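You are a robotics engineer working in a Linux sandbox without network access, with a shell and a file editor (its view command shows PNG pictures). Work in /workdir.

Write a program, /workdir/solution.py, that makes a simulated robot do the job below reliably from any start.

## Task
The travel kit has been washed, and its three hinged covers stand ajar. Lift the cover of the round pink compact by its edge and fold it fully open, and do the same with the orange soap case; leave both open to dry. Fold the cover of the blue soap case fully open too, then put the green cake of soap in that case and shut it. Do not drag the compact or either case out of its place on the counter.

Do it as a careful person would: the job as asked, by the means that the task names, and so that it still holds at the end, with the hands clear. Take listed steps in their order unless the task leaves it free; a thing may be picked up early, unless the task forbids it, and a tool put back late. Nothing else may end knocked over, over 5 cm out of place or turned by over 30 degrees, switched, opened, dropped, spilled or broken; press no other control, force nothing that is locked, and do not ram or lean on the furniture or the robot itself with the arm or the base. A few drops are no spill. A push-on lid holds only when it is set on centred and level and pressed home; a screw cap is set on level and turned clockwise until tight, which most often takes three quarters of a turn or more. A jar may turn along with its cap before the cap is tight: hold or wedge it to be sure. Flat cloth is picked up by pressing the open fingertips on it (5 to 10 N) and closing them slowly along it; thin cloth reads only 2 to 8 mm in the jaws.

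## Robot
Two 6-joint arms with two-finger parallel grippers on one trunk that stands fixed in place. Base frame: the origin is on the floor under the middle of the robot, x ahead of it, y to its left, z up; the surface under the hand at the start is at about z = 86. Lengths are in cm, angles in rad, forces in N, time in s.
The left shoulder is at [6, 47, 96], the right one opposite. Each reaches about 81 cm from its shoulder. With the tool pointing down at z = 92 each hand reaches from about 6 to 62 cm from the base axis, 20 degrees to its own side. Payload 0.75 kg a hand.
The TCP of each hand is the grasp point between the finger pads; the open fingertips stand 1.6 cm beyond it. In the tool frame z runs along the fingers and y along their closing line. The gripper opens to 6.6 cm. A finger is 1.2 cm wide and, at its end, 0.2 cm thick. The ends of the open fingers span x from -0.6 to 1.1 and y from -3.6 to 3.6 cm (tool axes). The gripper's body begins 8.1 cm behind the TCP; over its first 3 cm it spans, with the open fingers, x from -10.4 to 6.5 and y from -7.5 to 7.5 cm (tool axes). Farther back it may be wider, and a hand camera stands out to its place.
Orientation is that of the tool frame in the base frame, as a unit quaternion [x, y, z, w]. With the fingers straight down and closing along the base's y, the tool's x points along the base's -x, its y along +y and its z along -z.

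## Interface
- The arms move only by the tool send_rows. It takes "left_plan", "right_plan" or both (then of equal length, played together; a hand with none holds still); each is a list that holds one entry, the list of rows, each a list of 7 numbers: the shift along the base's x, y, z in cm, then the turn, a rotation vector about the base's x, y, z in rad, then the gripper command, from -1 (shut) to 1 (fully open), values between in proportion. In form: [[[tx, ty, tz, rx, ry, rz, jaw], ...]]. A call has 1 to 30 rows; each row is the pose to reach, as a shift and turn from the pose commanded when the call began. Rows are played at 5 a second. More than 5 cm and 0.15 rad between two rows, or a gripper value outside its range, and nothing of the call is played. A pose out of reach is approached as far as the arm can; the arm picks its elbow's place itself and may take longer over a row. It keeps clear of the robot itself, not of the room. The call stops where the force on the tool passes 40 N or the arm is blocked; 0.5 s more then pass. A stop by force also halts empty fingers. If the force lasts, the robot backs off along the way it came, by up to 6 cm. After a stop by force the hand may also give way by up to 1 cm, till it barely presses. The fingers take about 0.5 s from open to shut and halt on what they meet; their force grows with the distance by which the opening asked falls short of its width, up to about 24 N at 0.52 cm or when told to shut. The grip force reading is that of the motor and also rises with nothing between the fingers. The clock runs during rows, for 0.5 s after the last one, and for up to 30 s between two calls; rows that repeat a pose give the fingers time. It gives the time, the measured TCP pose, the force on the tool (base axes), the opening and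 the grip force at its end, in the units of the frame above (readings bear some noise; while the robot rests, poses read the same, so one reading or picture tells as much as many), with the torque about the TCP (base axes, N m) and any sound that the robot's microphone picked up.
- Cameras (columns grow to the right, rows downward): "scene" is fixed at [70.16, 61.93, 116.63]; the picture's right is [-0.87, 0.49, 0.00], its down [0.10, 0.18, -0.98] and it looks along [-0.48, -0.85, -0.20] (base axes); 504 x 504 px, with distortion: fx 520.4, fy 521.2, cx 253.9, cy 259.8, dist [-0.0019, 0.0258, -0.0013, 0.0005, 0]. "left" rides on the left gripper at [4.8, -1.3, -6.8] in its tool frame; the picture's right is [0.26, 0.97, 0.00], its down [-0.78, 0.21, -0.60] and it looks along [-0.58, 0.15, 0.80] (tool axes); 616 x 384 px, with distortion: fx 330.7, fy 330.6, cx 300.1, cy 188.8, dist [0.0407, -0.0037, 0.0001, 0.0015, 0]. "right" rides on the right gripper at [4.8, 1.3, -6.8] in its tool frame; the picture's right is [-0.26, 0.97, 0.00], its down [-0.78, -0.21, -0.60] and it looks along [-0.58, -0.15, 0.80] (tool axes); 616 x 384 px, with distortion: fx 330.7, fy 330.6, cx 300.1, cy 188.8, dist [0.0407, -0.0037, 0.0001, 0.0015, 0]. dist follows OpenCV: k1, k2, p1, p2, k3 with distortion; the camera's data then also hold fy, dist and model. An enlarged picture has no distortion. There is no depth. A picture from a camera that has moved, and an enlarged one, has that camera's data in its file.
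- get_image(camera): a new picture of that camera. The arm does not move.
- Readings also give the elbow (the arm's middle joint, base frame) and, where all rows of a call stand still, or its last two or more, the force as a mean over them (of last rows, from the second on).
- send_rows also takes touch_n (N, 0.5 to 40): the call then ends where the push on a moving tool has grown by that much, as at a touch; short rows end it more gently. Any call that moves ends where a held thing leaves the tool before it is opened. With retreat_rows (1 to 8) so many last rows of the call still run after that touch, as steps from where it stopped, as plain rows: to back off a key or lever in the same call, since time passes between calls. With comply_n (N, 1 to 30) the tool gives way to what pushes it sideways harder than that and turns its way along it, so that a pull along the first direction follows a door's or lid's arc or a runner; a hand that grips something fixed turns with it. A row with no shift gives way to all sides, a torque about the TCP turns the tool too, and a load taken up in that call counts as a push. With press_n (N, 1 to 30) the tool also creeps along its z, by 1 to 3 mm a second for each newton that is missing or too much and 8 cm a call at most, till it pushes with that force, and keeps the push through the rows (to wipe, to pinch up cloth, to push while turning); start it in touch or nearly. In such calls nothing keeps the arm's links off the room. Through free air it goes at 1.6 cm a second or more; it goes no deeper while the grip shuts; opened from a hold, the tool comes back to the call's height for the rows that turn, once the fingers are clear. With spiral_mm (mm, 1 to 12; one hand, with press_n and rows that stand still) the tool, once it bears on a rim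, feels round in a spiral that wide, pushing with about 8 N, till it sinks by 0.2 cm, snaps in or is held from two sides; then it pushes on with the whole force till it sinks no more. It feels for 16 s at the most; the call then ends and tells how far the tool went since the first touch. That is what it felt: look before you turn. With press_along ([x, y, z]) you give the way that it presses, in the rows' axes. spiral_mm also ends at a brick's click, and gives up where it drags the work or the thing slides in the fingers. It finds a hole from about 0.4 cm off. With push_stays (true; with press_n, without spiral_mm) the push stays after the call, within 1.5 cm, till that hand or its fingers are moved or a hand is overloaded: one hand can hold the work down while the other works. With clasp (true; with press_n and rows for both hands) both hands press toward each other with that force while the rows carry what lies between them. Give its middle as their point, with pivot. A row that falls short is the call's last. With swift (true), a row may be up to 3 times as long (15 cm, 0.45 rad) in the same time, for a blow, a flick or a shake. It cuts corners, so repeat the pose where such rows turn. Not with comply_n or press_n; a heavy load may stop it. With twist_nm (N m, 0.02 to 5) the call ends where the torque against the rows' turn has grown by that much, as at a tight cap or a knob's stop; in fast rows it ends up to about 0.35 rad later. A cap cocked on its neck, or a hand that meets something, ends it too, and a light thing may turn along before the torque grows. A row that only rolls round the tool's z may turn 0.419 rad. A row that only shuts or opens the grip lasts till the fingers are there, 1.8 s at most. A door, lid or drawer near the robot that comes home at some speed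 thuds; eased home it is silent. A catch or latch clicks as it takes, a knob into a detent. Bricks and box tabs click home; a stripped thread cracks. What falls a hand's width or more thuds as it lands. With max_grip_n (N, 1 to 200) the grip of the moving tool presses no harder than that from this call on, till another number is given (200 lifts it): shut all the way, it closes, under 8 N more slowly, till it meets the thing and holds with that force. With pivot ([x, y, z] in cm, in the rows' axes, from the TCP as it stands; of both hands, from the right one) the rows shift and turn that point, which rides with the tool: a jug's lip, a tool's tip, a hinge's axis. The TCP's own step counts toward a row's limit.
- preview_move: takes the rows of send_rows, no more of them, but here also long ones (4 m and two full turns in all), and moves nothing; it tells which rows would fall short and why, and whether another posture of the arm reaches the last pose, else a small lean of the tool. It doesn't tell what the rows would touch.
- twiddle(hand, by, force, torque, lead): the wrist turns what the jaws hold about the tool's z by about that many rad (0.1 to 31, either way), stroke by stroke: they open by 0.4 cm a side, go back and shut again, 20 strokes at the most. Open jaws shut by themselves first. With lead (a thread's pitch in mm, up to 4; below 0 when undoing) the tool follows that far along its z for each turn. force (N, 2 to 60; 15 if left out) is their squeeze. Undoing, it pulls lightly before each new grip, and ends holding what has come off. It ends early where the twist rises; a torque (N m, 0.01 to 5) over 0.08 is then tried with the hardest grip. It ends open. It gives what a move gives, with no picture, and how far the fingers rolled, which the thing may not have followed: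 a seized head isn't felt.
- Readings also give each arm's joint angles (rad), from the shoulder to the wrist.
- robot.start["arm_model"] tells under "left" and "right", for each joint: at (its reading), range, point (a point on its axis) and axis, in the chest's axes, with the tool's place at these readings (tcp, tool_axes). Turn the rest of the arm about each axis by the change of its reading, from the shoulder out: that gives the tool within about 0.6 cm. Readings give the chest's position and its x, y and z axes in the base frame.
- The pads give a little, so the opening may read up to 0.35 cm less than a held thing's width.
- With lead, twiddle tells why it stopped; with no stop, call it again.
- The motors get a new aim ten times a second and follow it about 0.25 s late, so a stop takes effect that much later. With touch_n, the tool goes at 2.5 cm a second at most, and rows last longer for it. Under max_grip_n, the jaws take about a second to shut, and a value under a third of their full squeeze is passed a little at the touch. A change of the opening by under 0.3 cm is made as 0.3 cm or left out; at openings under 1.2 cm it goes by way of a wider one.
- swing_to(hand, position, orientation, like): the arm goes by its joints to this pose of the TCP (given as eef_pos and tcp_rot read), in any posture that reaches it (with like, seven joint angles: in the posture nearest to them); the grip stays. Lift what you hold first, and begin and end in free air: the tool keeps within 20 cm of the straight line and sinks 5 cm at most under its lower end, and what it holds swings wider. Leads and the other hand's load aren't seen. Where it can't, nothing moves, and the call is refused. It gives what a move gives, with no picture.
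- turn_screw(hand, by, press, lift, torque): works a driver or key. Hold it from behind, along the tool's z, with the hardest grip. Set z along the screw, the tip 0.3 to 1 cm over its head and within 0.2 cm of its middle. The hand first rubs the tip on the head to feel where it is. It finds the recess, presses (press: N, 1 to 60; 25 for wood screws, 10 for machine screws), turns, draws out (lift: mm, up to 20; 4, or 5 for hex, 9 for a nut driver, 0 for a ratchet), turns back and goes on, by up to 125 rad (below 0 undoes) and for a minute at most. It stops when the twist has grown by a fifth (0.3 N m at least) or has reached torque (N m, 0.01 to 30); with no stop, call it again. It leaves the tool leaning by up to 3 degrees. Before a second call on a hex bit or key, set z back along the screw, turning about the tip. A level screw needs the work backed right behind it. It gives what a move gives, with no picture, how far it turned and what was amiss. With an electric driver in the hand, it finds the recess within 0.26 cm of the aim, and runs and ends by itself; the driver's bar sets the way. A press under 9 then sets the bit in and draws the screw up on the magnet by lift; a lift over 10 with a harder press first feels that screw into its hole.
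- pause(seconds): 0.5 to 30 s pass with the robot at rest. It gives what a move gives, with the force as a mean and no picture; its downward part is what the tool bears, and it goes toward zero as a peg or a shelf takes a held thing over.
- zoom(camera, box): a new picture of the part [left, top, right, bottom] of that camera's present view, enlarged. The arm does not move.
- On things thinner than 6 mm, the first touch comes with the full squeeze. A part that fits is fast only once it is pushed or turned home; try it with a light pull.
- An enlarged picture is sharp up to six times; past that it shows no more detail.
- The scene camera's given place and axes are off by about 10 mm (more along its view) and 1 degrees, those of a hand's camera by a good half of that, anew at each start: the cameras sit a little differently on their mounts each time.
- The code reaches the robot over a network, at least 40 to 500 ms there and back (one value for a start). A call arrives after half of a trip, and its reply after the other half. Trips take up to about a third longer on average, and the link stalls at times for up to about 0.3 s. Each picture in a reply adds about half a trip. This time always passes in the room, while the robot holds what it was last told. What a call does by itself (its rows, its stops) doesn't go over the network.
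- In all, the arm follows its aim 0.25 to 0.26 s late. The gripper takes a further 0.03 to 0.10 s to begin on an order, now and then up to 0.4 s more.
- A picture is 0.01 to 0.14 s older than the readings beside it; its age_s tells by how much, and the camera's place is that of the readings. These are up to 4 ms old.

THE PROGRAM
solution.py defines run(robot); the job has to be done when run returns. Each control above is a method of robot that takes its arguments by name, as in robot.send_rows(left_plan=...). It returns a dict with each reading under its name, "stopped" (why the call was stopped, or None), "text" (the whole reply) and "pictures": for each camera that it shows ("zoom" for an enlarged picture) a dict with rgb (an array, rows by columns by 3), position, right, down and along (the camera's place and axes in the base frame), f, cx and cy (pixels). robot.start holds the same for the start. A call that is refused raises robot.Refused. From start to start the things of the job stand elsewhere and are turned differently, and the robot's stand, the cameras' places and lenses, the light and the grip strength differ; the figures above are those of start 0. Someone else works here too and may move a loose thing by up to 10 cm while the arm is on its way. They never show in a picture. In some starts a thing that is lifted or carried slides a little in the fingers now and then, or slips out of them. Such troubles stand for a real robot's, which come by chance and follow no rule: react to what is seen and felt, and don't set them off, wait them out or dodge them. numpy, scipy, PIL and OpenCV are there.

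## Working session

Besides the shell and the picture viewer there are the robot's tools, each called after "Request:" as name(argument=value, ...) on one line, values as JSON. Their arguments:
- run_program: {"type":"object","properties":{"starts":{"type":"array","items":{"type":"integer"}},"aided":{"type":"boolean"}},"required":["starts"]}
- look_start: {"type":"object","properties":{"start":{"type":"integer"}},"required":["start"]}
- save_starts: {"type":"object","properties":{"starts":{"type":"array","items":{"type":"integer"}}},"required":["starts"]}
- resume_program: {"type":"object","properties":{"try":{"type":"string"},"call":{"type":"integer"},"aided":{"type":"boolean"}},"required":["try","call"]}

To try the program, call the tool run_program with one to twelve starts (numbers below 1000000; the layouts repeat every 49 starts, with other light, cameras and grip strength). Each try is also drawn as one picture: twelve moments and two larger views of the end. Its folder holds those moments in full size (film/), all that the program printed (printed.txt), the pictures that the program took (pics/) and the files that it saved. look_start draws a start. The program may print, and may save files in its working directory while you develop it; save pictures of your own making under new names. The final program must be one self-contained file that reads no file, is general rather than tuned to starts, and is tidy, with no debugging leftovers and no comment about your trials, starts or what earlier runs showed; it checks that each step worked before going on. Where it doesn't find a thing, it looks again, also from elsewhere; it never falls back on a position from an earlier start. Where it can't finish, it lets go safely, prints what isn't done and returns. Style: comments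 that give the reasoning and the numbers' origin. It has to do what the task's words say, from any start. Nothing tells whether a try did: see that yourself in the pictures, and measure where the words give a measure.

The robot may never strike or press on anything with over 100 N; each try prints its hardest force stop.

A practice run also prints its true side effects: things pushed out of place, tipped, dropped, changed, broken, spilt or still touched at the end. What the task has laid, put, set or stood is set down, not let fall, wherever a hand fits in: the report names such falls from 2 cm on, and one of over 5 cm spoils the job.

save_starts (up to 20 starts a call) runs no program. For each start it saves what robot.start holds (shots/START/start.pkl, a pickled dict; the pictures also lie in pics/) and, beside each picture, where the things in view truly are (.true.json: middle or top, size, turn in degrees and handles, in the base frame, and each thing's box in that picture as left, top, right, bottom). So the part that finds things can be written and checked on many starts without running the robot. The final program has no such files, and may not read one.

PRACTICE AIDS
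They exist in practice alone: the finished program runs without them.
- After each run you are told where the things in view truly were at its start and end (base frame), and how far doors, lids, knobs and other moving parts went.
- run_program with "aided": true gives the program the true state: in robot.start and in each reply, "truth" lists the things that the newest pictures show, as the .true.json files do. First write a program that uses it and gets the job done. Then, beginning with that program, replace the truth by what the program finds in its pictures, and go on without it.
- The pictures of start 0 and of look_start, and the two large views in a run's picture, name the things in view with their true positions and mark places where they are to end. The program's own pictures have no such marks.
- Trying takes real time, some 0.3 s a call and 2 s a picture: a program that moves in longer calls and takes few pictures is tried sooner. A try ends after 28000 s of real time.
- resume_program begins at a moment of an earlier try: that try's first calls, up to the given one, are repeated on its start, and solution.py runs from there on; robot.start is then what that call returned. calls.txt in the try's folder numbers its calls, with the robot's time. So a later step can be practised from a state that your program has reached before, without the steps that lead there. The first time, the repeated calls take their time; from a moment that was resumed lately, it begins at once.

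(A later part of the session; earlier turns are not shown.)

```bash
cd /workdir; ls; wc -l src/*.py; python3 sm.py 032
```

```text
ba.py
ba2.py
build.sh
calib_fing.py
calib_shape.py
clutter.py
col.py
dev.py
devrun.py
ed.py
exp.py
exp_full.py
exp_var.py
fing.pkl
fing.py
geo.py
hist.py
kin.py
lay.py
layouts.pkl
lg.py
lib0.py
meas.pkl
mont.py
pics
plot.py
reach.py
runs
search.py
search2.py
search3.py
shape.pkl
shots
sm.py
solution.py
src
start0
summ.py
t1.py
t2.py
t3.py
t4.py
t5.py
t6.py
t7.py
t78.py
t8.py
talt.py
tc.py
tcol.py
tcontact.py
tcov.py
tcov2.py
tfam.py
tfind.py
tfind2.py
tforce.py
tj.py
tk.py
tlag.py
top.py
tpath.py
tplan.py
tq.py
troom.py
troom2.py
tsearch.py
tsearch2.py
tshut.py
tshut2.py
tsoap.py
tsoap2.py
tstroke.py
tv.py
twhy.py
v
vis0.py
  159 src/10_base.py
  145 src/20_things.py
  254 src/30_vision.py
  205 src/40_world.py
  225 src/50_arm.py
   43 src/55_plan.py
  100 src/60_open.py
  139 src/62_soap.py
   61 src/64_shut.py
  283 src/70_job.py
 1614 total
032_start106 9 plans
   #24 comp r 0 -1 -1 56 a50>125 d0.1 y5 ez10
   #44 oran l 0 -1 1 6 a30>61 d0.1 y0 ez6 LOST1
   #71 oran l 3 1 1 0 a61>130 d0.0 y0 ez7
   #91 blue r 1 1 1 53 a30>60 d0.4 y-5 ez19
   #114 blue r 4 1 1 56 a60>130 d0.2 y-2 ez20
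   #135 soap l 0.49 direct a130>130 d0.0 y0 soap@[-25.3, -2.9, 87.3, -204.0, 0.0] LOST1 el1
   #152 soap l 0.48 direct a130>130 d0.0 y0 soap@[0.2, -0.4, 87.7, -179.0, 0.0] <soap in case 0.45 0.000>
   #176 blue l 162 57 200 6.6 0 a130>58 d0.0 y0
   #187 blue l 168 51 160 0 0 a58>125 d26.2 y-109 LOST2 <Stopped: no hand can get at the cover of the pink compact. Not done: c>
032_start118 8 plans
   #24 comp r 0 -1 -1 62 a50>125 d0.0 y3 ez10
   #44 oran l 0 -1 1 6 a30>62 d0.1 y0 ez8
   #65 oran l 3 1 1 0 a62>130 d0.2 y0 TILT4 ez8
   #84 blue l 1 -1 -1 57 a30>65 d0.3 y1 ez17
   #105 blue l 9 -1 -1 61 a65>130 d0.8 y2 ez17
   #125 soap l 1.25 direct a130>130 d0.0 y0 soap@[-0.5, -0.1, 87.7, -179.0, 0.0] <soap in case 0.47 0.000>
   #149 blue r 120 62 200 6.6 0 a130>57 d0.0 y0
   #163 blue r 144 62 180 0 0 a57>-0 d0.0 y0 LOST1 el2
032_start119 5 plans
   #23 comp r 0 -1 -1 56 a50>125 d0.1 y4 ez10
   #43 oran l 0 -1 1 12 a30>60 d0.1 y0 ez7
   #63 oran l 3 -1 1 6 a60>130 d0.2 y0 TILT4 ez7
   #84 blue l 1 -1 -1 33 a30>67 d0.4 y2 ez11
   #104 blue l 9 -1 1 19 a67>94 d0.6 y-35 TILT71 ez9 <Stopped: the blue case is nowhere to be seen. Not done: opening the bl>
032_start126 9 plans
   #23 comp r 0 -1 -1 62 a50>125 d0.2 y3 ez10
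   #45 oran l 0 -1 1 6 a30>61 d0.1 y0 ez7
   #66 oran l 3 -1 1 6 a61>130 d0.2 y0 TILT4 ez8
   #86 blue l 2 -1 -1 94 a30>68 d0.1 y-1 ez15
   #106 blue r 8 1 1 96 a68>130 d0.4 y0 ez16
   #127 soap r 8.96 38 0 a130>130 d0.0 y0 soap@[-13.0, -4.3, 87.3, -187.0, 0.0] STOP1 <carry stopped in row 1 (right hand): the held thing left the tool; the>
   #146 soap r 1.74 direct a130>130 d0.6 y-5 TILT9 soap@[0.2, 0.0, 87.7, -180.0, 0.0] <soap in case 0.50 0.000>
   #172 blue l 162 57 -20 6.6 0 a130>53 d0.0 y0
   #186 blue l 168 62 200 0 0 a53>-0 d0.0 y0
032_start127 10 plans
   #23 comp r 0 -1 -1 56 a50>125 d0.1 y4 ez10
   #43 oran l 0 -1 1 6 a30>60 d0.1 y0 ez8
   #64 oran l 3 1 1 6 a60>108 d0.4 y1 ez8
   #84 blue r 0 1 1 0 a30>62 d0.1 y-1 ez16
   #105 blue r 4 1 1 35 a62>130 d0.4 y0 ez18
   #124 soap r 0.06 38 -8 a130>130 d0.0 y0 soap@[-12.9, -13.0, 87.3, 172.0, 0.0]
   #146 soap l 0.97 direct a130>130 d0.2 y1 soap@[-0.2, -0.2, 87.7, 176.0, 0.0] <soap in case 0.44 0.000>
   #173 blue l 210 51 180 6.6 0 a130>55 d0.0 y-1
   #186 blue r 0 62 180 0 0 a55>-0 d0.1 y0
   #215 oran l 3 1 1 0 a108>130 d0.1 y0 ez9
032_start130 4 plans
   #24 comp r 0 -1 -1 62 a50>125 d0.0 y6 ez11
   #45 oran l 0 -1 1 6 a30>62 d0.4 y0 ez5
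   #68 oran l 3 -1 1 6 a62>130 d0.0 y0 ez6
   #87 blue l 2 -1 1 74 a30>130 d11.7 y107 TILT65 ez7 <Stopped: the blue case is nowhere to be seen. Not done: opening the bl>
032_start131 5 plans
   #24 comp r 0 -1 -1 56 a50>125 d0.2 y2 ez9
   #44 oran l 0 -1 1 12 a30>60 d0.1 y0 ez8
   #64 oran l 3 1 1 0 a60>130 d0.2 y-1 TILT5 ez9
   #84 blue r 1 1 -1 57 a30>63 d1.2 y-17 ez12
   #109 blue r 6 1 1 33 a63>106 d1.1 y13 TILT71 ez8 LOST10 STOP1 <Stopped: no hand can get at the cover of the blue case. Not done: open>
032_start140 10 plans
   #23 comp r 0 -1 -1 50 a50>125 d0.1 y6 TILT4 ez8
   #44 oran l 0 -1 1 6 a30>63 d0.1 y0 ez8
   #65 oran l 3 1 1 6 a63>130 d0.2 y0 TILT6 ez9
   #85 blue l 0 -1 -1 18 a30>61 d0.1 y-1 ez17
   #104 blue l 9 -1 -1 26 a61>61 d1.4 y5 TILT7 ez11
   #119 blue r 6 -1 -1 110 a61>130 d0.6 y0 TILT4 ez14
   #142 soap r 0.71 direct a130>130 d0.0 y0 soap@[-14.9, -4.0, 87.3, -309.0, 0.0] STOP1 <carry stopped in row 4 (right hand): the held thing left the tool; the> <soap in case 0.00 0.000>
   #164 soap r 0.72 direct a130>130 d0.0 y0 soap@[0.0, 0.5, 87.7, -1.0, 0.0] <soap in case 0.48 0.000>
   #190 blue r 102 62 200 6.6 0 a130>56 d0.0 y0
   #201 blue r 162 66 180 0 0 a56>-0 d0.0 y0
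032_start145 8 plans
   #23 comp r 0 -1 -1 62 a50>125 d0.1 y5 ez12
   #44 oran l 0 -1 1 6 a30>60 d0.1 y0 ez7
   #64 oran l 3 1 1 0 a60>130 d0.1 y0 TILT4 ez7
   #85 blue l 0 1 -1 0 a30>61 d0.0 y0 ez13
   #107 blue l 7 -1 1 110 a61>130 d0.9 y1 ez6
   #127 soap l 0.60 direct a130>130 d0.0 y1 soap@[-0.1, 0.0, 87.7, -2.0, 0.0] <soap in case 0.48 0.000>
   #154 blue r 162 62 0 0 0 a130>54 d0.0 y0
   #171 blue l 60 35 -20 0 0 a54>-0 d0.1 y0
032_start146 9 plans
   #23 comp r 0 -1 -1 62 a50>125 d0.1 y5 ez6
   #53 oran l 0 -1 1 6 a30>60 d0.1 y0 ez7
   #74 oran l 3 1 1 0 a60>130 d0.1 y-1 ez7
   #94 blue r 2 1 1 98 a30>70 d0.3 y0 ez20
   #116 blue l 7 -1 -1 124 a70>130 d0.6 y-2 TILT4 ez7
   #138 soap r 0.28 42 -4 a130>130 d0.0 y0 soap@[-16.3, -14.0, 87.3, -127.0, 0.0]
   #162 soap l 2.85 direct a130>130 d0.5 y5 soap@[0.3, -0.5, 87.7, -183.0, 0.0] <soap in case 0.47 0.000>
   #186 blue l 198 62 -20 6.6 0 a130>55 d0.1 y0
   #199 blue l 186 51 0 0 0 a55>-0 d0.0 y0
```

```bash
cd /workdir; cat src/10_base.py src/20_things.py
```

```text
import re
from contextlib import contextmanager
from copy import copy
from functools import cache, partial
from itertools import islice, product
from typing import NamedTuple

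import cv2
import numpy as np
from scipy.ndimage import map_coordinates
from scipy.spatial.transform import Rotation

DEG = np.pi / 180
UP = np.array([0.0, 0.0, 1.0])
COUNTER = 86.0  # height of the counter, from the robot's description
SIDES = {"left": -1, "right": 1}


class GiveUp(Exception):
    """A step cannot be done."""


def turn(vector):
    return cv2.Rodrigues(np.asarray(vector, float))[0]


def turn_vector(matrix):
    return Rotation.from_matrix(matrix).as_rotvec()


def about_y(angle):
    c, s = np.cos(angle), np.sin(angle)
    return np.array([[c, 0, s], [0, 1, 0], [-s, 0, c]])


def about_z(angle):
    c, s = np.cos(angle), np.sin(angle)
    return np.array([[c, -s, 0], [s, c, 0], [0, 0, 1]])


def unit(vector):
    return vector / np.linalg.norm(vector)


def axes(first, second):
    """A right-handed frame along `first`, its second axis as near to `second` as can be."""
    first = unit(first)
    second = unit(second - first * (second @ first))
    return np.c_[first, second, np.cross(first, second)]


def wrap(angle):
    return (angle + np.pi) % (2 * np.pi) - np.pi


def shortfall(value, wanted):
    """A planning cost: 0 where a margin is as large as wanted, 1 where there is none."""
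    return max(0.0, 1 - value / wanted) ** 2


# ---------------------------------------------------------------- arm and hand geometry
# Link lengths and joint ranges are those of robot.start["arm_model"]; the upper arm has a
# 6 cm crank at the elbow. Joints: waist, shoulder, elbow, forearm roll, wrist pitch, tool roll.

UPPER_ARM, FOREARM, WRIST_TO_TCP, CRANK = 30.594, 30.0, 19.97, np.arctan2(6, 30)
# The ranges are narrowed so that the arm is never quite stretched and the wrist never straight:
# the robot's own solver then has one posture to choose from.
JOINT_LOW = np.array([-2.9, -1.7, CRANK + 0.22, -2.95, 0.22, -2.95])
JOINT_HIGH = np.array([2.9, 1.17, 2.95, 2.95, 2.12, 2.95])


def shoulder(side):
    return np.array([6.0, -47.0 * SIDES[side], 96.0])


def forward(side, q):
    """Place and axes of the TCP at these joint angles."""
    s = SIDES[side]
    waist = about_z(s * q[0])
    forearm = waist @ about_y(q[1] + q[2])
    tool = forearm @ about_z(s * q[3]) @ about_y(q[4]) @ about_z(s * q[5])
    elbow = shoulder(side) + UPPER_ARM * (waist @ about_y(q[1] + CRANK))[:, 2]
    return elbow + FOREARM * forearm[:, 2] + WRIST_TO_TCP * tool[:, 2], tool


def inverse(side, place, tool):
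    """Joint angles for a TCP pose, elbow up. Out of reach, the elbow comes out below its range."""
    s = SIDES[side]
    wrist = place - WRIST_TO_TCP * tool[:, 2] - shoulder(side)
    heading = np.arctan2(wrist[1], wrist[0])
    cosine = (wrist @ wrist - UPPER_ARM ** 2 - FOREARM ** 2) / (2 * UPPER_ARM * FOREARM)
    bend = np.arccos(np.clip(cosine, -1, 1))
    lean = (np.arctan2(np.hypot(*wrist[:2]), wrist[2])
            - np.arctan2(FOREARM * np.sin(bend), UPPER_ARM + FOREARM * np.cos(bend)))
    m = (about_z(heading) @ about_y(lean + bend)).T @ tool
    return np.array([s * heading, lean - CRANK, bend + CRANK, s * np.arctan2(m[1, 2], m[0, 2]),
                     np.arccos(np.clip(m[2, 2], -1, 1)), s * np.arctan2(m[2, 1], -m[2, 0])])


def joint_margin(q):
    """How far (rad) these postures stay inside the joint ranges; below 0 they are unusable."""
    return min(np.min(q - JOINT_LOW), np.min(JOINT_HIGH - q))


def posture_cost(q):
    """The planning cost of these postures. With its elbow bent by under 0.65 rad, an arm reads
    its joints' friction as up to 40 N, which sets off the force stop."""
    margin, bend = joint_margin(q), np.min(q[..., 2]) - CRANK
    return shortfall(margin, 0.25) + 30 * shortfall(bend, 0.85) + shortfall(bend, 1.3) if margin > 0 else np.inf


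FULL_GAP, TIP = 6.6, 1.6  # widest opening; fingertips beyond the TCP


def finger_section(back):
    """A finger's cross-section `back` cm behind its tip, as measured in pictures of the hand:
    its two edges along the tool's x, and its inner and outer face beyond half the opening."""
    return (np.minimum(0.69 + 0.28 * back, 2.95), -np.minimum(0.3 + 0.36 * back, 2.8),
            0.02 + 0.095 * np.minimum(back, 4.6), np.minimum(0.15 + 0.47 * back, 2.65))


def finger_points(backs, across):
    high, low, inner, outer = finger_section(backs)
    return np.vstack([np.c_[low + (high - low) * share, face, TIP - backs]
                      for share in np.linspace(0, 1, across) for face in (inner, outer)])


def block_points(x0, x1, half_y, back0, back1):
    """Points on a block: close together on its edges, lest a thin cover pass between them."""
    spans = ((x0, x1), (-half_y, half_y), (TIP - back1, TIP - back0))

    def grid(*steps):
        lines = [np.linspace(a, b, int((b - a) / step) + 2) for (a, b), step in zip(spans, steps)]
        return np.stack(np.meshgrid(*lines), -1).reshape(-1, 3)

    return np.unique(np.vstack([grid(*np.roll(steps, k)) for steps in ((0.6, 99, 99), (1.5, 1.5, 99)) for k in range(3)]), axis=0)


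FINGER = finger_points(np.r_[np.arange(0, 5, 0.35), 5.5:9.5:1.0], 3)
# Behind the fingers: their rail, the motor and wrist, and a camera housing to either side.
HAND_BODY = np.vstack([block_points(-2, 2, 7.5, 9.4, 12), block_points(-3.7, 3.2, 3.5, 12, 23),
                       block_points(2, 6.5, 2.8, 9.4, 11.8), block_points(-11, -3.7, 2.3, 11.2, 15)])
FOREARM_END = np.array(list(product((-3, 3), (-3, 0, 3), range(-18, 1, 3))))  # along z up to the wrist


def both_fingers(points, gap):
    one = points + [0, gap / 2, 0]
    return [one, one * [1, -1, 1]]


def hand_points(gap):
    return np.vstack([*both_fingers(FINGER, gap), HAND_BODY])


def camera_mount(side):
    """The hand camera's nominal place and axes (right, down, along) in the tool frame."""
    s = SIDES[side]
    return (np.array([4.753, 1.263 * s, -6.82]),
            axes(np.array([-0.2561 * s, 0.9666, 0.0]), np.array([-0.7755, -0.2055 * s, -0.597])))


# ---------------------------------------------------------------- the things
# A thing's frame has its origin under its middle on the counter, x toward the hinge (across the
# soap) and y along the hinge (along the soap). Sizes are measured from outlines in pictures.

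def ring(half_x, half_y, radius, z):
    """A rectangle with round corners at height z."""
    angle = np.repeat(np.arange(4), 6) * np.pi / 2 + np.tile(np.linspace(0, np.pi / 2, 6), 4)
    corner = np.repeat([[1, 1], [-1, 1], [-1, -1], [1, -1]], 6, 0) * [half_x - radius, half_y - radius]
    return np.c_[corner + radius * np.c_[np.cos(angle), np.sin(angle)], np.full(24, z)]


def slab(half_x, half_y, radius, z0, z1, lower_edge=0.0, upper_edge=0.0):
    """Corner points of a rounded block; its lower and upper edges are rounded by the given radii."""
    rings = []
    for edge, z, inward in ((lower_edge, z0, 1), (upper_edge, z1, -1)):
        for angle in (0, np.pi / 4, np.pi / 2) if edge else (0,):
            inset = edge * (1 - np.sin(angle))
            rings.append(ring(half_x - inset, half_y - inset, max(radius - inset, 0.01),
                              z + inward * edge * (1 - np.cos(angle))))
    return np.vstack(rings)


def disc(radius, z0, z1):
    angle = np.arange(32) * np.pi / 16
    return np.vstack([np.c_[radius * np.cos(angle), radius * np.sin(angle), np.full(32, z)] for z in (z0, z1)])


def pillow():
    def squarish(degrees, power):
        circle = np.c_[np.cos(degrees * DEG), np.sin(degrees * DEG)]
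        return np.sign(circle) * np.abs(circle) ** (2 / power)

    outline = squarish(np.arange(0, 360, 15), 2.8) * [2.63, 4.03]
    return np.vstack([np.c_[outline * scale, np.full(24, 1.3 + 1.33 * height)]
                      for scale, height in squarish(np.arange(-75, 76, 25), 4.2)])


def box_distance(points, middle, half):
    beyond = np.abs(points - middle) - half
    return np.linalg.norm(np.maximum(beyond, 0), axis=-1) + np.minimum(beyond.max(-1), 0)


def slab_distance(points, middle, half, radius):
    """Signed distance from a block whose upright edges are rounded."""
    offset = points - middle
    aside = box_distance(offset[:, :2], 0, np.array(half[:2]) - radius)
    return box_distance(np.c_[np.maximum(aside, 0), offset[:, 2]], 0, (radius, half[2]))


class Case:
    """A soap case: an open box of 6.8 x 10 x 3.2 with 0.2 walls, and a cover with a tab."""
    hinge, full_open = np.array([3.4, 0, 3.3]), 130 * DEG
    base = slab(3.4, 5, 1.23, 0.13, 3.12, lower_edge=0.48)
    cover = [slab(3.4, 5, 1.21, 0, 1.12, 0.52, 0.52) - [3.35, 0, 0], slab(0.5, 1.21, 0.1, 0.12, 0.4) - [6.85, 0, 0]]

    @staticmethod
    def base_distance(points):
        return np.maximum(slab_distance(points, (0, 0, 1.6), (3.4, 5, 1.6), 1.2),
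                          -slab_distance(points, (0, 0, 5.3), (3.2, 4.8, 5), 1.0))

    @staticmethod
    def cover_distance(points):
        return np.minimum(slab_distance(points, (-3.4, 0, 0.55), (3.4, 5, 0.55), 1.2),
                          box_distance(points, (-7.0, 0, 0.27), (0.45, 1.2, 0.2)))


class Compact:
    """The compact: two discs of 7 cm across, with powder in the lower one."""
    hinge, full_open = np.array([3.5, 0, 1.1]), 125 * DEG
    base = disc(3.48, 0.05, 1.0)
    cover = [disc(3.43, 0, 0.56) - [3.45, 0, 0]]
    powder = disc(2.79, 1.0, 1.02)

    @staticmethod
    def base_distance(points):
        return slab_distance(points, (0, 0, 0.5), (3.5, 3.5, 0.5), 3.5)

    @staticmethod
    def cover_distance(points):
        return slab_distance(points, (-3.5, 0, 0.3), (3.5, 3.5, 0.3), 3.5)


class Soap:
    """The cake of soap: a pillow of 5.2 x 8 x 2.6."""
    hinge, full_open = np.zeros(3), 0.0
    base, cover = pillow(), []

    @staticmethod
    def base_distance(points):
        return box_distance(points, (0, 0, 1.3), (1.8, 3.2, 0.5)) - 0.8


def from_cover(shape, points, angle):
    """Signed distance of points in a thing's frame from its cover at this angle."""
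    return shape.cover_distance((points - shape.hinge) @ about_y(angle))


class Colour(NamedTuple):
    """Hue (degrees), its width and the least saturation, from pictures under many lights."""
    hue: float
    width: float
    saturation: float


PINK, BEIGE, ORANGE = Colour(338, 22, 0.05), Colour(28, 14, 0.10), Colour(27, 16, 0.20)
BLUE, GREEN = Colour(221, 16, 0.20), Colour(142, 19, 0.10)


class Thing:
    """A thing of the job. Its pose is (x, y, heading of its frame, angle of its cover)."""

    def __init__(self, name, shape, colour):
        self.name, self.shape, self.colour = name, shape, colour
        self.pose = None

    def frame(self, pose=None):
        x, y, heading, _ = self.pose if pose is None else pose
        return np.array([x, y, COUNTER]), about_z(heading)

    @contextmanager
    def supposed_at(self, pose):
        """Suppose the thing to have another pose, for planning ahead."""
        self.pose, known = pose, self.pose
        yield
        self.pose = known

    def solids(self, angle):
        """The convex parts in the thing's frame, the base first."""
        return [self.shape.base] + [part @ about_y(angle).T + self.shape.hinge for part in self.shape.cover]

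    def placed(self, poses):
        """Tool poses (place, axes, ...) in the thing's frame, taken to the base frame."""
        origin, heading = self.frame()
        return [(origin + heading @ place, heading @ tool, *rest) for place, tool, *rest in poses]

    def distance(self, points):
        """Signed distance of points in the base frame from the thing."""
        origin, heading = self.frame()
        local = (points - origin) @ heading
        distance = self.shape.base_distance(local)
        if self.shape.cover:
            distance = np.minimum(distance, from_cover(self.shape, local, self.pose[3]))
        return distance
```

```bash
cd /workdir; cat src/55_plan.py src/60_open.py
```

```text
# ---------------------------------------------------------------- choosing a stroke
# A stroke on a cover is a list of poses (place, tool axes, opening, cover angle) in the thing's frame.

APPROACH = 4.0  # the fingers go in and out along their own axis by this far
LEAST_ROOM = -0.45  # the hand's shape and the clutter's parts of the counter are drawn generously


class Plan(NamedTuple):
    arm: Arm
    lookout: np.ndarray
    poses: list
    info: tuple


def backed_off(pose, distance=APPROACH):
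    place, tool, *rest = pose
    return (place - distance * tool[:, 2], tool, *rest)


def best_plan(arms, thing, choices):
    """Of these (cost, stroke) choices, the one that an arm can do with most reach and room to spare."""
    ranked = []
    for (own_cost, poses, info), arm in product(choices, arms):
        postures = np.array([arm.joints(place, tool) for place, tool, _, _ in thing.placed(poses)])
        jerk = np.abs(np.diff(postures[1:-1], axis=0)).max()  # large where the wrist is nearly straight
        if jerk < 0.8:
            ranked.append((own_cost + posture_cost(postures) + 0.2 * jerk, arm, postures, poses, info + (postures[:, 2].min() - CRANK, jerk)))
    least, best = np.inf, None
    for cost, arm, postures, poses, info in sorted(ranked, key=lambda choice: choice[0]):
        if cost >= least:
            break
        room = np.min([arm.room([postures[k]], poses[k][2], [thing]) for k in (0, 1, -1, -2, *range(2, len(poses) - 2, 2))], 0)
        # An open case tips over at a touch on its cover, so room from the things counts most.
        cost += 3 * shortfall(min(room), SAFE_ROOM) + 20 * shortfall(room[0], 1.2)
        if min(room) > LEAST_ROOM and cost < least:
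            extra, lookout = arm.lookout(thing, postures[0])
            if cost + extra < least:
                least, best = cost + extra, Plan(arm, lookout, poses, info + (room[0], extra, cost + extra))
    if best is None:
        raise GiveUp(f"no hand can get at the cover of {thing.name}")
    return best


# ---------------------------------------------------------------- opening a cover
# The hinges are stiffer than the bases are heavy: a cover that is simply lifted tips its base.
# So one hand does both jobs. The shut fingers go in from the side; the lower one holds the base
# down by its rim, and the upper one lifts the cover by its edge as they spread. The hand rolls
# so that neither finger slides on what it touches, for a sliding finger would drag the base.


class Stroke(NamedTuple):
    """One spreading of the fingers, on the +y side of a thing's frame."""
    held: tuple  # where the lower finger presses on the base
    lifted: tuple  # where the upper finger meets the cover's edge, from the hinge in the cover's frame
    backs: tuple  # how far behind their tips the two fingers touch
    across: tuple  # and where: 0.5 in their middle, 1 at their edge nearest the hinge
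    until: float  # the greatest cover angle (degrees)
    bearings: range  # from where the hand may come (degrees): 0 is the front, 90 the side
    cost: float = 0  # for planning: strokes off the middle shift the base, and short levers need more force
    steady: float = 0  # up to this opening the hand does not roll
    overshoot: float = 0.3  # the fingers open this much past the hinge's stop, to cover errors of place


# A case takes two strokes: its slit is only wide enough at the front, and from there the fingers
# cannot spread all the way. The figures come from the shapes: the shut fingers pass the slit with
# 3 mm to spare, and the gripper's wide rail stays as high over the counter as can be. From the
# front, the lower finger is braced against the wall, so the upper one may slide on the cover.
STROKES = {Case: [Stroke((-3.2, 0, 3.2), (-7.45, 0, 0.07), (1.2, 3.6), (0.5, 0.5), 62, range(0, 19, 6)),
                  Stroke((-3.0, 4.4, 3.2), (-6.55, 4.55, 0), (1.05, 2.85), (1, 0.55), 66, range(21, 74, 4), 0.25),
                  Stroke((-2.6, 4.7, 3.2), (-6.2, 4.85, 0), (0.9, 2.65), (1, 0.65), 62, range(70, 106, 4), 0.3),
                  Stroke((-3.2, 0, 3.2), (-2, 0, 0), (2.9, 0), (0.5, 0.5), 180, range(0, 7, 6), steady=4.2),
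                  Stroke((-3.2, 1.2, 3.2), (-2, 0, 0), (2.9, 0), (1, 0.5), 180, range(14, 57, 7), 0.1, steady=4.2),
                  Stroke((-1.9, 4.8, 3.2), (-4.3, 5, 0), (1.4, 3.4), (1, 1), 180, range(26, 125, 7), 0.3),
                  Stroke((-2.1, 4.8, 3.2), (-4.7, 5, 0), (1.2, 4.2), (1, 1), 180, range(26, 125, 7), 0.3),
                  Stroke((0, 4.8, 3.2), (-5.4, 5, 0), (1.2, 4.2), (1, 1), 180, range(89, 132, 7), 1.0),
                  Stroke((-2.3, 4.8, 3.2), (-3.8, 5, 0), (1.4, 3.4), (1, 1), 180, range(19, 111, 7), 1.0),
                  Stroke((-2.3, 4.8, 3.2), (-3.6, 5, 0), (2.2, 3.2), (1, 1), 180, range(19, 62, 7), 1.0)],
           Compact: [Stroke((-1.1, 2.15, 1.0), (-4.1, 3.45, 0), (0, 2.6), (1, 1), 180, range(32, 100, 6), overshoot=0)]}
HOLD_DOWN = 13  # N on the base; with half of that, the fingers' taper squeezes it out from between them


@cache
def spread_poses(shape, stroke, flank, upper, bearing):
    """Poses (place, tool axes, opening, cover angle) of a stroke in the thing's frame. `flank` is
    the side (+-y) that it works on and `upper` the finger (+-y) that lifts."""
    held = np.array(stroke.held) * [1, flank, 1]
    toward = np.array([-np.cos(bearing), flank * np.sin(bearing), 0.8])
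    angles = np.arange(10, 170, 2) * DEG
    chords = np.array([shape.hinge + about_y(a) @ (np.array(stroke.lifted) * [1, flank, 1]) - held for a in angles])

    def contact(lifting, opening):
        high, low, _, outer = finger_section(stroke.backs[lifting])
        return np.array([(high + low) / 2 + (high - low) * (stroke.across[lifting] - 0.5) * upper * flank,
                         upper * (2 * lifting - 1) * (opening / 2 + outer), TIP - stroke.backs[lifting]])

    def pose(opening, angle):
        # The span between the fingers' contacts is the chord from the held place to the lifted one.
        span = contact(1, max(opening, stroke.steady)) - contact(0, max(opening, stroke.steady))
        reached = np.interp(np.linalg.norm(span), np.linalg.norm(chords, axis=1), angles)
        chord = np.array([np.interp(reached, angles, part) for part in chords.T])
        tool = axes(chord, toward) @ axes(span, -UP).T
        angle = reached if opening > stroke.steady or not stroke.steady else angle
        place = held - tool @ contact(0, opening)
        # Where another part of the finger gets to the cover first, the cover is farther on.
        finger = both_fingers(FINGER, opening)[upper < 0] @ tool.T + place
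        while angle < np.pi and from_cover(shape, finger, angle).min() < -0.05:
            angle += DEG
        return place, tool, opening, angle

    def poses(openings):
        found = [pose(0.0, 20 * DEG)]
        for opening in openings:
            found.append(pose(opening, found[-1][3]))
        return found

    # The gripper cannot step by under 0.3 cm, nor stop between shut and 1.2 cm.
    _, _, openings, results = zip(*poses(np.linspace(1.3, FULL_GAP, 15)))
    last = np.interp(min(stroke.until * DEG, shape.full_open), results, openings)
    last = min(last + stroke.overshoot * (stroke.until * DEG > shape.full_open), FULL_GAP)
    return poses(np.linspace(1.3, last, int((last - 1.3) / 0.36) + 1))


def opening_choices(thing, goal):
    """Strokes that fit under the cover as it stands, each from its widest opening that leaves a
    good slit (or else from shut), with their cost."""
    def slit(place, tool, opening, angle):
        fingers = np.vstack(both_fingers(FINGER, opening)) @ tool.T + place
        return from_cover(thing.shape, fingers, thing.pose[3]).min() if angle < thing.pose[3] else 0.0

    for stroke in STROKES[thing.shape]:
        if stroke.until * DEG > thing.pose[3] + 15 * DEG:
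            for flank, upper, bearing in product((1, -1), (1, -1), stroke.bearings):
                poses = spread_poses(thing.shape, stroke, flank, upper, bearing * DEG)
                if goal < thing.shape.full_open:
                    poses = poses[:3] + [pose for pose in poses[3:] if pose[3] < goal]
                while len(poses) > 3 and slit(*poses[1]) > 0.45:
                    poses = poses[1:]
                if slit(*poses[0]) > 0.15:
                    place, tool, _, angle = poses[-1]
                    yield (shortfall(slit(*poses[0]), 0.6) + stroke.cost,
                           [backed_off(poses[0]), *poses, backed_off((place, tool, 0.0, angle))], (STROKES[thing.shape].index(stroke), flank, upper, bearing))
```

```bash
cd /workdir; cat src/70_job.py
```

```text
# ---------------------------------------------------------------- the job

NEAR_ENOUGH = 5 * DEG  # a cover's angle is measured to about 1.5 degrees
PRESS_FORCES = (9, 16, 23, 29, 35)  # N, tried in turn till the catch clicks; a catch takes up to about 25
SOAP_GRIP = 15  # N
ATTEMPTS = 8
# Spots to look at (ahead, and to the arm's own side), so that the counter within reach shows twice.
OVERVIEW = ((48, 28), (48, 12), (28, 0), (32, 20))


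class Job:
    def __init__(self, robot):
        self.robot, self.world = robot, World()
        self.arms = [Arm(robot, self.world, side) for side in SIDES]
        self.working = None

    def take(self, arm):
        """Let this arm work; the other one gets out of its way."""
        if self.working not in (None, arm):
            self.working.park()
        self.working = arm

    def overview(self, distance=44, swing=0.0):
        """Pictures of the counter from each hand."""
        views = []
        for arm in self.arms:
            self.take(arm)
            views += arm.views_of([(np.array([x, -SIDES[arm.side] * y, COUNTER]), distance, swing) for x, y in OVERVIEW])
        return views

    def survey(self):
        """Calibrate the cameras and find all four things."""
        for arm in self.arms:
            arm.park()
        views = self.overview()
        for side in SIDES:
            any(self.world.learn_mount(view) for view in views if view.side == side)
        for thing in self.world.things:
            for swing in (0.5, -0.5, None):
                if self.world.find(views, thing):
                    break
                if swing is None:
                    raise GiveUp(f"{thing.name} is nowhere to be seen")
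                views += self.overview(38, swing)

    def locate(self, thing):
        """Look for a thing afresh: round its last place, then all over the counter."""
        views, last = [], thing.frame()[0]
        for arm in sorted(self.arms, key=lambda arm: arm is not self.working):
            self.take(arm)
            views += arm.views_of([(last, 40, 0), (last, 33, 0.5), (last, 33, -0.5)])
            if self.world.find(views, thing):
                return
        if not self.world.find(views + self.overview(), thing):
            raise GiveUp(f"{thing.name} is nowhere to be seen")

    def measure(self, arm, thing, lookout, touched=False):
        """Measure a thing from close by. Tells whether it is about as it was believed to be. Once it
        was touched, its cover may stand at any angle."""
        believed = thing.pose
        self.take(arm)
        arm.travel(lookout)
        arm.set_opening(FULL_GAP)
        self.view = arm.look()
        if (touched or not self.world.track(self.view, thing, GOOD_FIT)) and not self.world.find([self.view], thing):
            self.locate(thing)
            self.take(arm)
            arm.travel(lookout)
        return np.all(np.abs(thing.pose - believed) < [1.5, 1.5, 6 * DEG, 2.5 * DEG])

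    def reach_for(self, arm, thing, lookout, poses):
        """Measure a thing and bring the hand to the first of these poses in its frame. Tells whether
        the thing is still there, so that the hand may go on."""
        for _ in range(2):
            if not self.measure(arm, thing, lookout):
                return False
            place, tool, opening, _ = thing.placed(poses)[0]
            arm.set_opening(opening)
            arm.travel(arm.joints(place, tool), pace=2)
            # This closest picture counts most. If the fingers hide too much, a second look from
            # the lookout has to do for showing that nobody moved the thing.
            self.world.loosen(thing, NEW_SPREAD / 12)
            if self.world.track(arm.look(), thing, least_seen=0.15):
                break
        return True

    def spread(self, arm, poses):
        """Put the fingers in under a cover and spread them."""
        place, tool, _, _ = poses[1]
        arm.line(place - 1.5 * tool[:, 2] + 0.15 * UP, tool)
        arm.settle()
        arm.line(place + 0.15 * UP, tool, pace=0.7)
        sunk = 0.2  # what finger and rim give under the load; the readings correct it
        for _ in range(2):
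            arm.follow([arm.leaning(place - sunk * UP, tool, HOLD_DOWN)], pace=1.5, touching=True)
            sunk = place[2] - arm.pose()[0][2]
        print('sunk %.2f' % sunk)
        if sunk > 0.9:
            raise Blocked("the lower finger does not meet the base")
        # The fingers step half-way through each step of the hand. Joints stick and jump in a
        # pause, so only the last steps go singly, to feel for the hinge's stop.
        steps = [(arm.leaning(place - sunk * UP, tool, HOLD_DOWN), opening) for place, tool, opening, _ in poses[1:-1]]
        path = between([q for q, _ in steps], parts=2)
        openings = np.repeat([opening for _, opening in steps], 2)[1:-1].tolist()
        done = 0
        for step in range(max(len(steps) - 3, 1), len(steps)):
            arm.follow(path[done:2 * step], openings=openings[done:2 * step], touching=True)
            done, (place, tool, opening, _) = 2 * step, poses[step + 1]
            if arm.gap < opening - 0.25:
                break
        # The lower finger lets go of the base before the fingers shut, or it would drag it along.
        arm.follow([arm.joints(place + (0.1 - sunk) * UP, tool)], openings=[arm.gap - 0.4], touching=True)
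        arm.set_opening(0)
        arm.line(place + 0.1 * UP - APPROACH * tool[:, 2], tool)

    def push(self, arm, poses):
        """Push a cover toward shut, and press it home if it gets there."""
        _, (place, tool, _, _), *stroke, clear, away = poses
        arm.line(place, tool)
        arm.clicked = False
        arm.follow([arm.joints(place, tool) for place, tool, _, _ in stroke], pace=0.5, touching=True)
        place, _, _, angle = stroke[-1]
        for force in PRESS_FORCES if angle == 0 else ():
            arm.follow([arm.leaning(place - 0.2 * UP, tool, force)], pace=0.5, hold=2, touching=True)
            if arm.clicked:
                break
        arm.line(*clear[:2], pace=0.7)
        arm.line(*away[:2])

    def stands_at(self, thing, goal):
        if goal:  # only a stroke against the hinge's stop ends at an exact angle
            return thing.pose[3] > goal - (NEAR_ENOUGH if goal == thing.shape.full_open else 15 * DEG)
        # A cover that only rests on its catch stands 2.5 degrees open: the click tells better.
        return thing.pose[3] < (NEAR_ENOUGH if any(arm.clicked for arm in self.arms) else 1 * DEG)

    def move_cover(self, thing, goal):
        """Work on a cover, stroke by stroke, till it is seen to stand at this angle."""
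        for _ in range(ATTEMPTS):
            if self.stands_at(thing, goal):
                return
            choices = opening_choices(thing, goal) if goal else islice(shutting_choices(self.arms, thing), 300)
            arm, lookout, poses, info = best_plan(self.arms, thing, choices)
            print('plan', thing.name[4:], arm.side, np.round(info, 2))
            if self.reach_for(arm, thing, lookout, poses):
                try:
                    (self.spread if goal else self.push)(arm, thing.placed(poses))
                except Blocked:
                    arm.withdraw(0)
                self.world.reset(thing, [*thing.pose[:3], min(poses[-1][3], thing.shape.full_open)])
                self.measure(arm, thing, lookout, touched=True)
        if not self.stands_at(thing, goal):
            raise GiveUp(f"the cover of {thing.name} stays at {thing.pose[3] / DEG:.0f} degrees")

    def open_cover(self, thing):
        """Fold a cover fully open, or for now as far as it keeps out of the blue cover's way."""
        self.move_cover(thing, self.world.free_angle(thing))

    def leave_open(self):
        """Make sure that the two covers stand fully open in the end."""
        for thing in self.world.things[:2]:
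            self.locate(thing)
            self.move_cover(thing, thing.shape.full_open)

    def soap_in_hand(self, arm, grip):
        """Where the soap truly sits in the hand (the TCP's pose in its frame), from a picture."""
        view, (place, tool) = arm.look(), arm.pose()
        heading = tool @ grip[1].T
        spread = np.zeros((7, 7))
        spread[:3, :3] = tool @ np.diag([0.7, 0.15, 0.5]) ** 2 @ tool.T
        spread[3:6, 3:6] = tool @ np.diag(np.array([3, 8, 2]) * DEG) ** 2 @ tool.T
        spread[6, 6] = 1
        origin = place - heading @ grip[0]
        fit = Fit(view, self.world.soap, origin, heading, 0, spread)
        _inhand(self, arm, view, fit, origin, heading, tool)
        heading = turn(fit.change[3:6]) @ heading
        return (place - origin - fit.change[:3]) @ heading, heading.T @ tool

    def carry(self, carry):
        """From just before the soap: take it, carry it low to its target and set it down."""
        arm, grip = carry.arm, tips_at(GRIP_HEIGHT, carry.take)
        (place, tool), = self.world.soap.placed([grip])
        arm.line(place - 2 * tool[:, 2], tool)
        arm.settle()
        arm.line(place, tool, pace=0.7)
        arm.settle()
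        arm.set_opening(0, max_grip_n=SOAP_GRIP)
        if not 4.6 < arm.gap < 5.6:
            raise Blocked("the fingers did not close on the soap's width")
        soap = (Soap.base - grip[0]) @ grip[1]
        start = raised(place, tool, soap)
        route = carry_route(arm, start, raised(*release_pose(carry.target, soap, carry.leave), soap), soap)
        if route is None:
            raise Blocked("there is no way for the soap")
        arm.line(*start)
        arm.follow(route, pace=2)
        grip = self.soap_in_hand(arm, grip)
        place, tool = release_pose(carry.target, (Soap.base - grip[0]) @ grip[1], carry.leave)
        arm.line(place + UP, tool, pace=0.7)
        arm.settle()
        if carry.target.shape is Case:
            self.let_into_case(arm, place, tool)
        else:
            arm.line(place, tool, pace=0.5)
        arm.withdraw(FULL_GAP)

    def let_into_case(self, arm, place, tool):
        """Let the soap go as low in the case as the fingers can open. Fingers that bear on the walls
        would lift the case, so they close a little again before they rise."""
        for higher in (0, 0.35, 0.7, 1.2):
            arm.line(place + higher * UP, tool, pace=0.5)
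            arm.set_opening(RELEASE_GAP)
            let_go = arm.gap > RELEASE_GAP - 0.1
            arm.set_opening(arm.gap - 0.4)
            if let_go:
                arm.line(place + (higher + 2) * UP, tool)
                arm.set_opening(FULL_GAP)
                if arm.gap > FULL_GAP - 0.2:
                    return

    def move_soap(self, into_case, slack=1.2):
        """One try at carrying the soap. Tells whether it is then seen in the case."""
        soap, blue = self.world.soap, self.world.blue
        carry, lookout = plan_soap(self.world, self.arms, into_case, slack)
        arm, grip = carry.arm, backed_off((*tips_at(GRIP_HEIGHT, carry.take), FULL_GAP, 0))
        print('plan soap', arm.side, 'cost %.2f' % carry.cost, 'direct' if carry.target is blue else carry.target.pose[:2])
        beside = arm.lookout(carry.target, arm.joints(*carry.target.placed([backed_off(tips_at(3, carry.leave))])[0]))[1]
        if carry.target is blue and not self.measure(arm, blue, beside):
            return False
        if not self.reach_for(arm, soap, lookout, [grip]):
            return False
        try:
            self.carry(carry)
            self.world.reset(soap, [*carry.target.pose[:3], 0])
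        except Blocked as stop:
            print('carry', stop)
            self.world.reset(soap, [*arm.pose()[0][:2], *soap.pose[2:]])
            arm.withdraw(FULL_GAP)
        if carry.target is blue:
            self.measure(arm, blue, beside, touched=True)
            within, around = self.world.soap_in_case(self.view)
            print('soap in case %.2f %.3f' % (within, around))
            if within > 0.15:
                return True
        self.locate(soap)
        return False

    def open_blue(self):
        """Fold the blue cover open. Where it would come to hang over the soap, that is moved away first."""
        def awkwardness():
            return min(cheapest(holds(arm, self.world.soap)) for arm in self.arms)

        for _ in range(ATTEMPTS):
            now = awkwardness()
            with self.world.blue_open():
                if awkwardness() <= now + 2:
                    break
            self.move_soap(into_case=False)
        self.move_cover(self.world.blue, Case.full_open)

    def put_soap_in(self):
        if not any(self.move_soap(True, 1.2 + 0.6 * attempt) for attempt in range(ATTEMPTS)):
            raise GiveUp("the soap does not get into the case")


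def run(robot):
    job = Job(robot)
    world = job.world
    steps = [("finding the things", job.survey),
             ("opening the compact", partial(job.open_cover, world.compact)),
             ("opening the orange case", partial(job.open_cover, world.orange)),
             ("opening the blue case", job.open_blue),
             ("putting the soap in", job.put_soap_in),
             ("shutting the blue case", partial(job.move_cover, world.blue, 0)),
             ("checking the open covers", job.leave_open)]
    try:
        while steps:
            steps[0][1]()
            steps.pop(0)
    except (GiveUp, Blocked, robot.Refused) as trouble:
        print(f"Stopped: {trouble}. Not done: {', '.join(name for name, _ in steps)}.")
    job.working.park()
```

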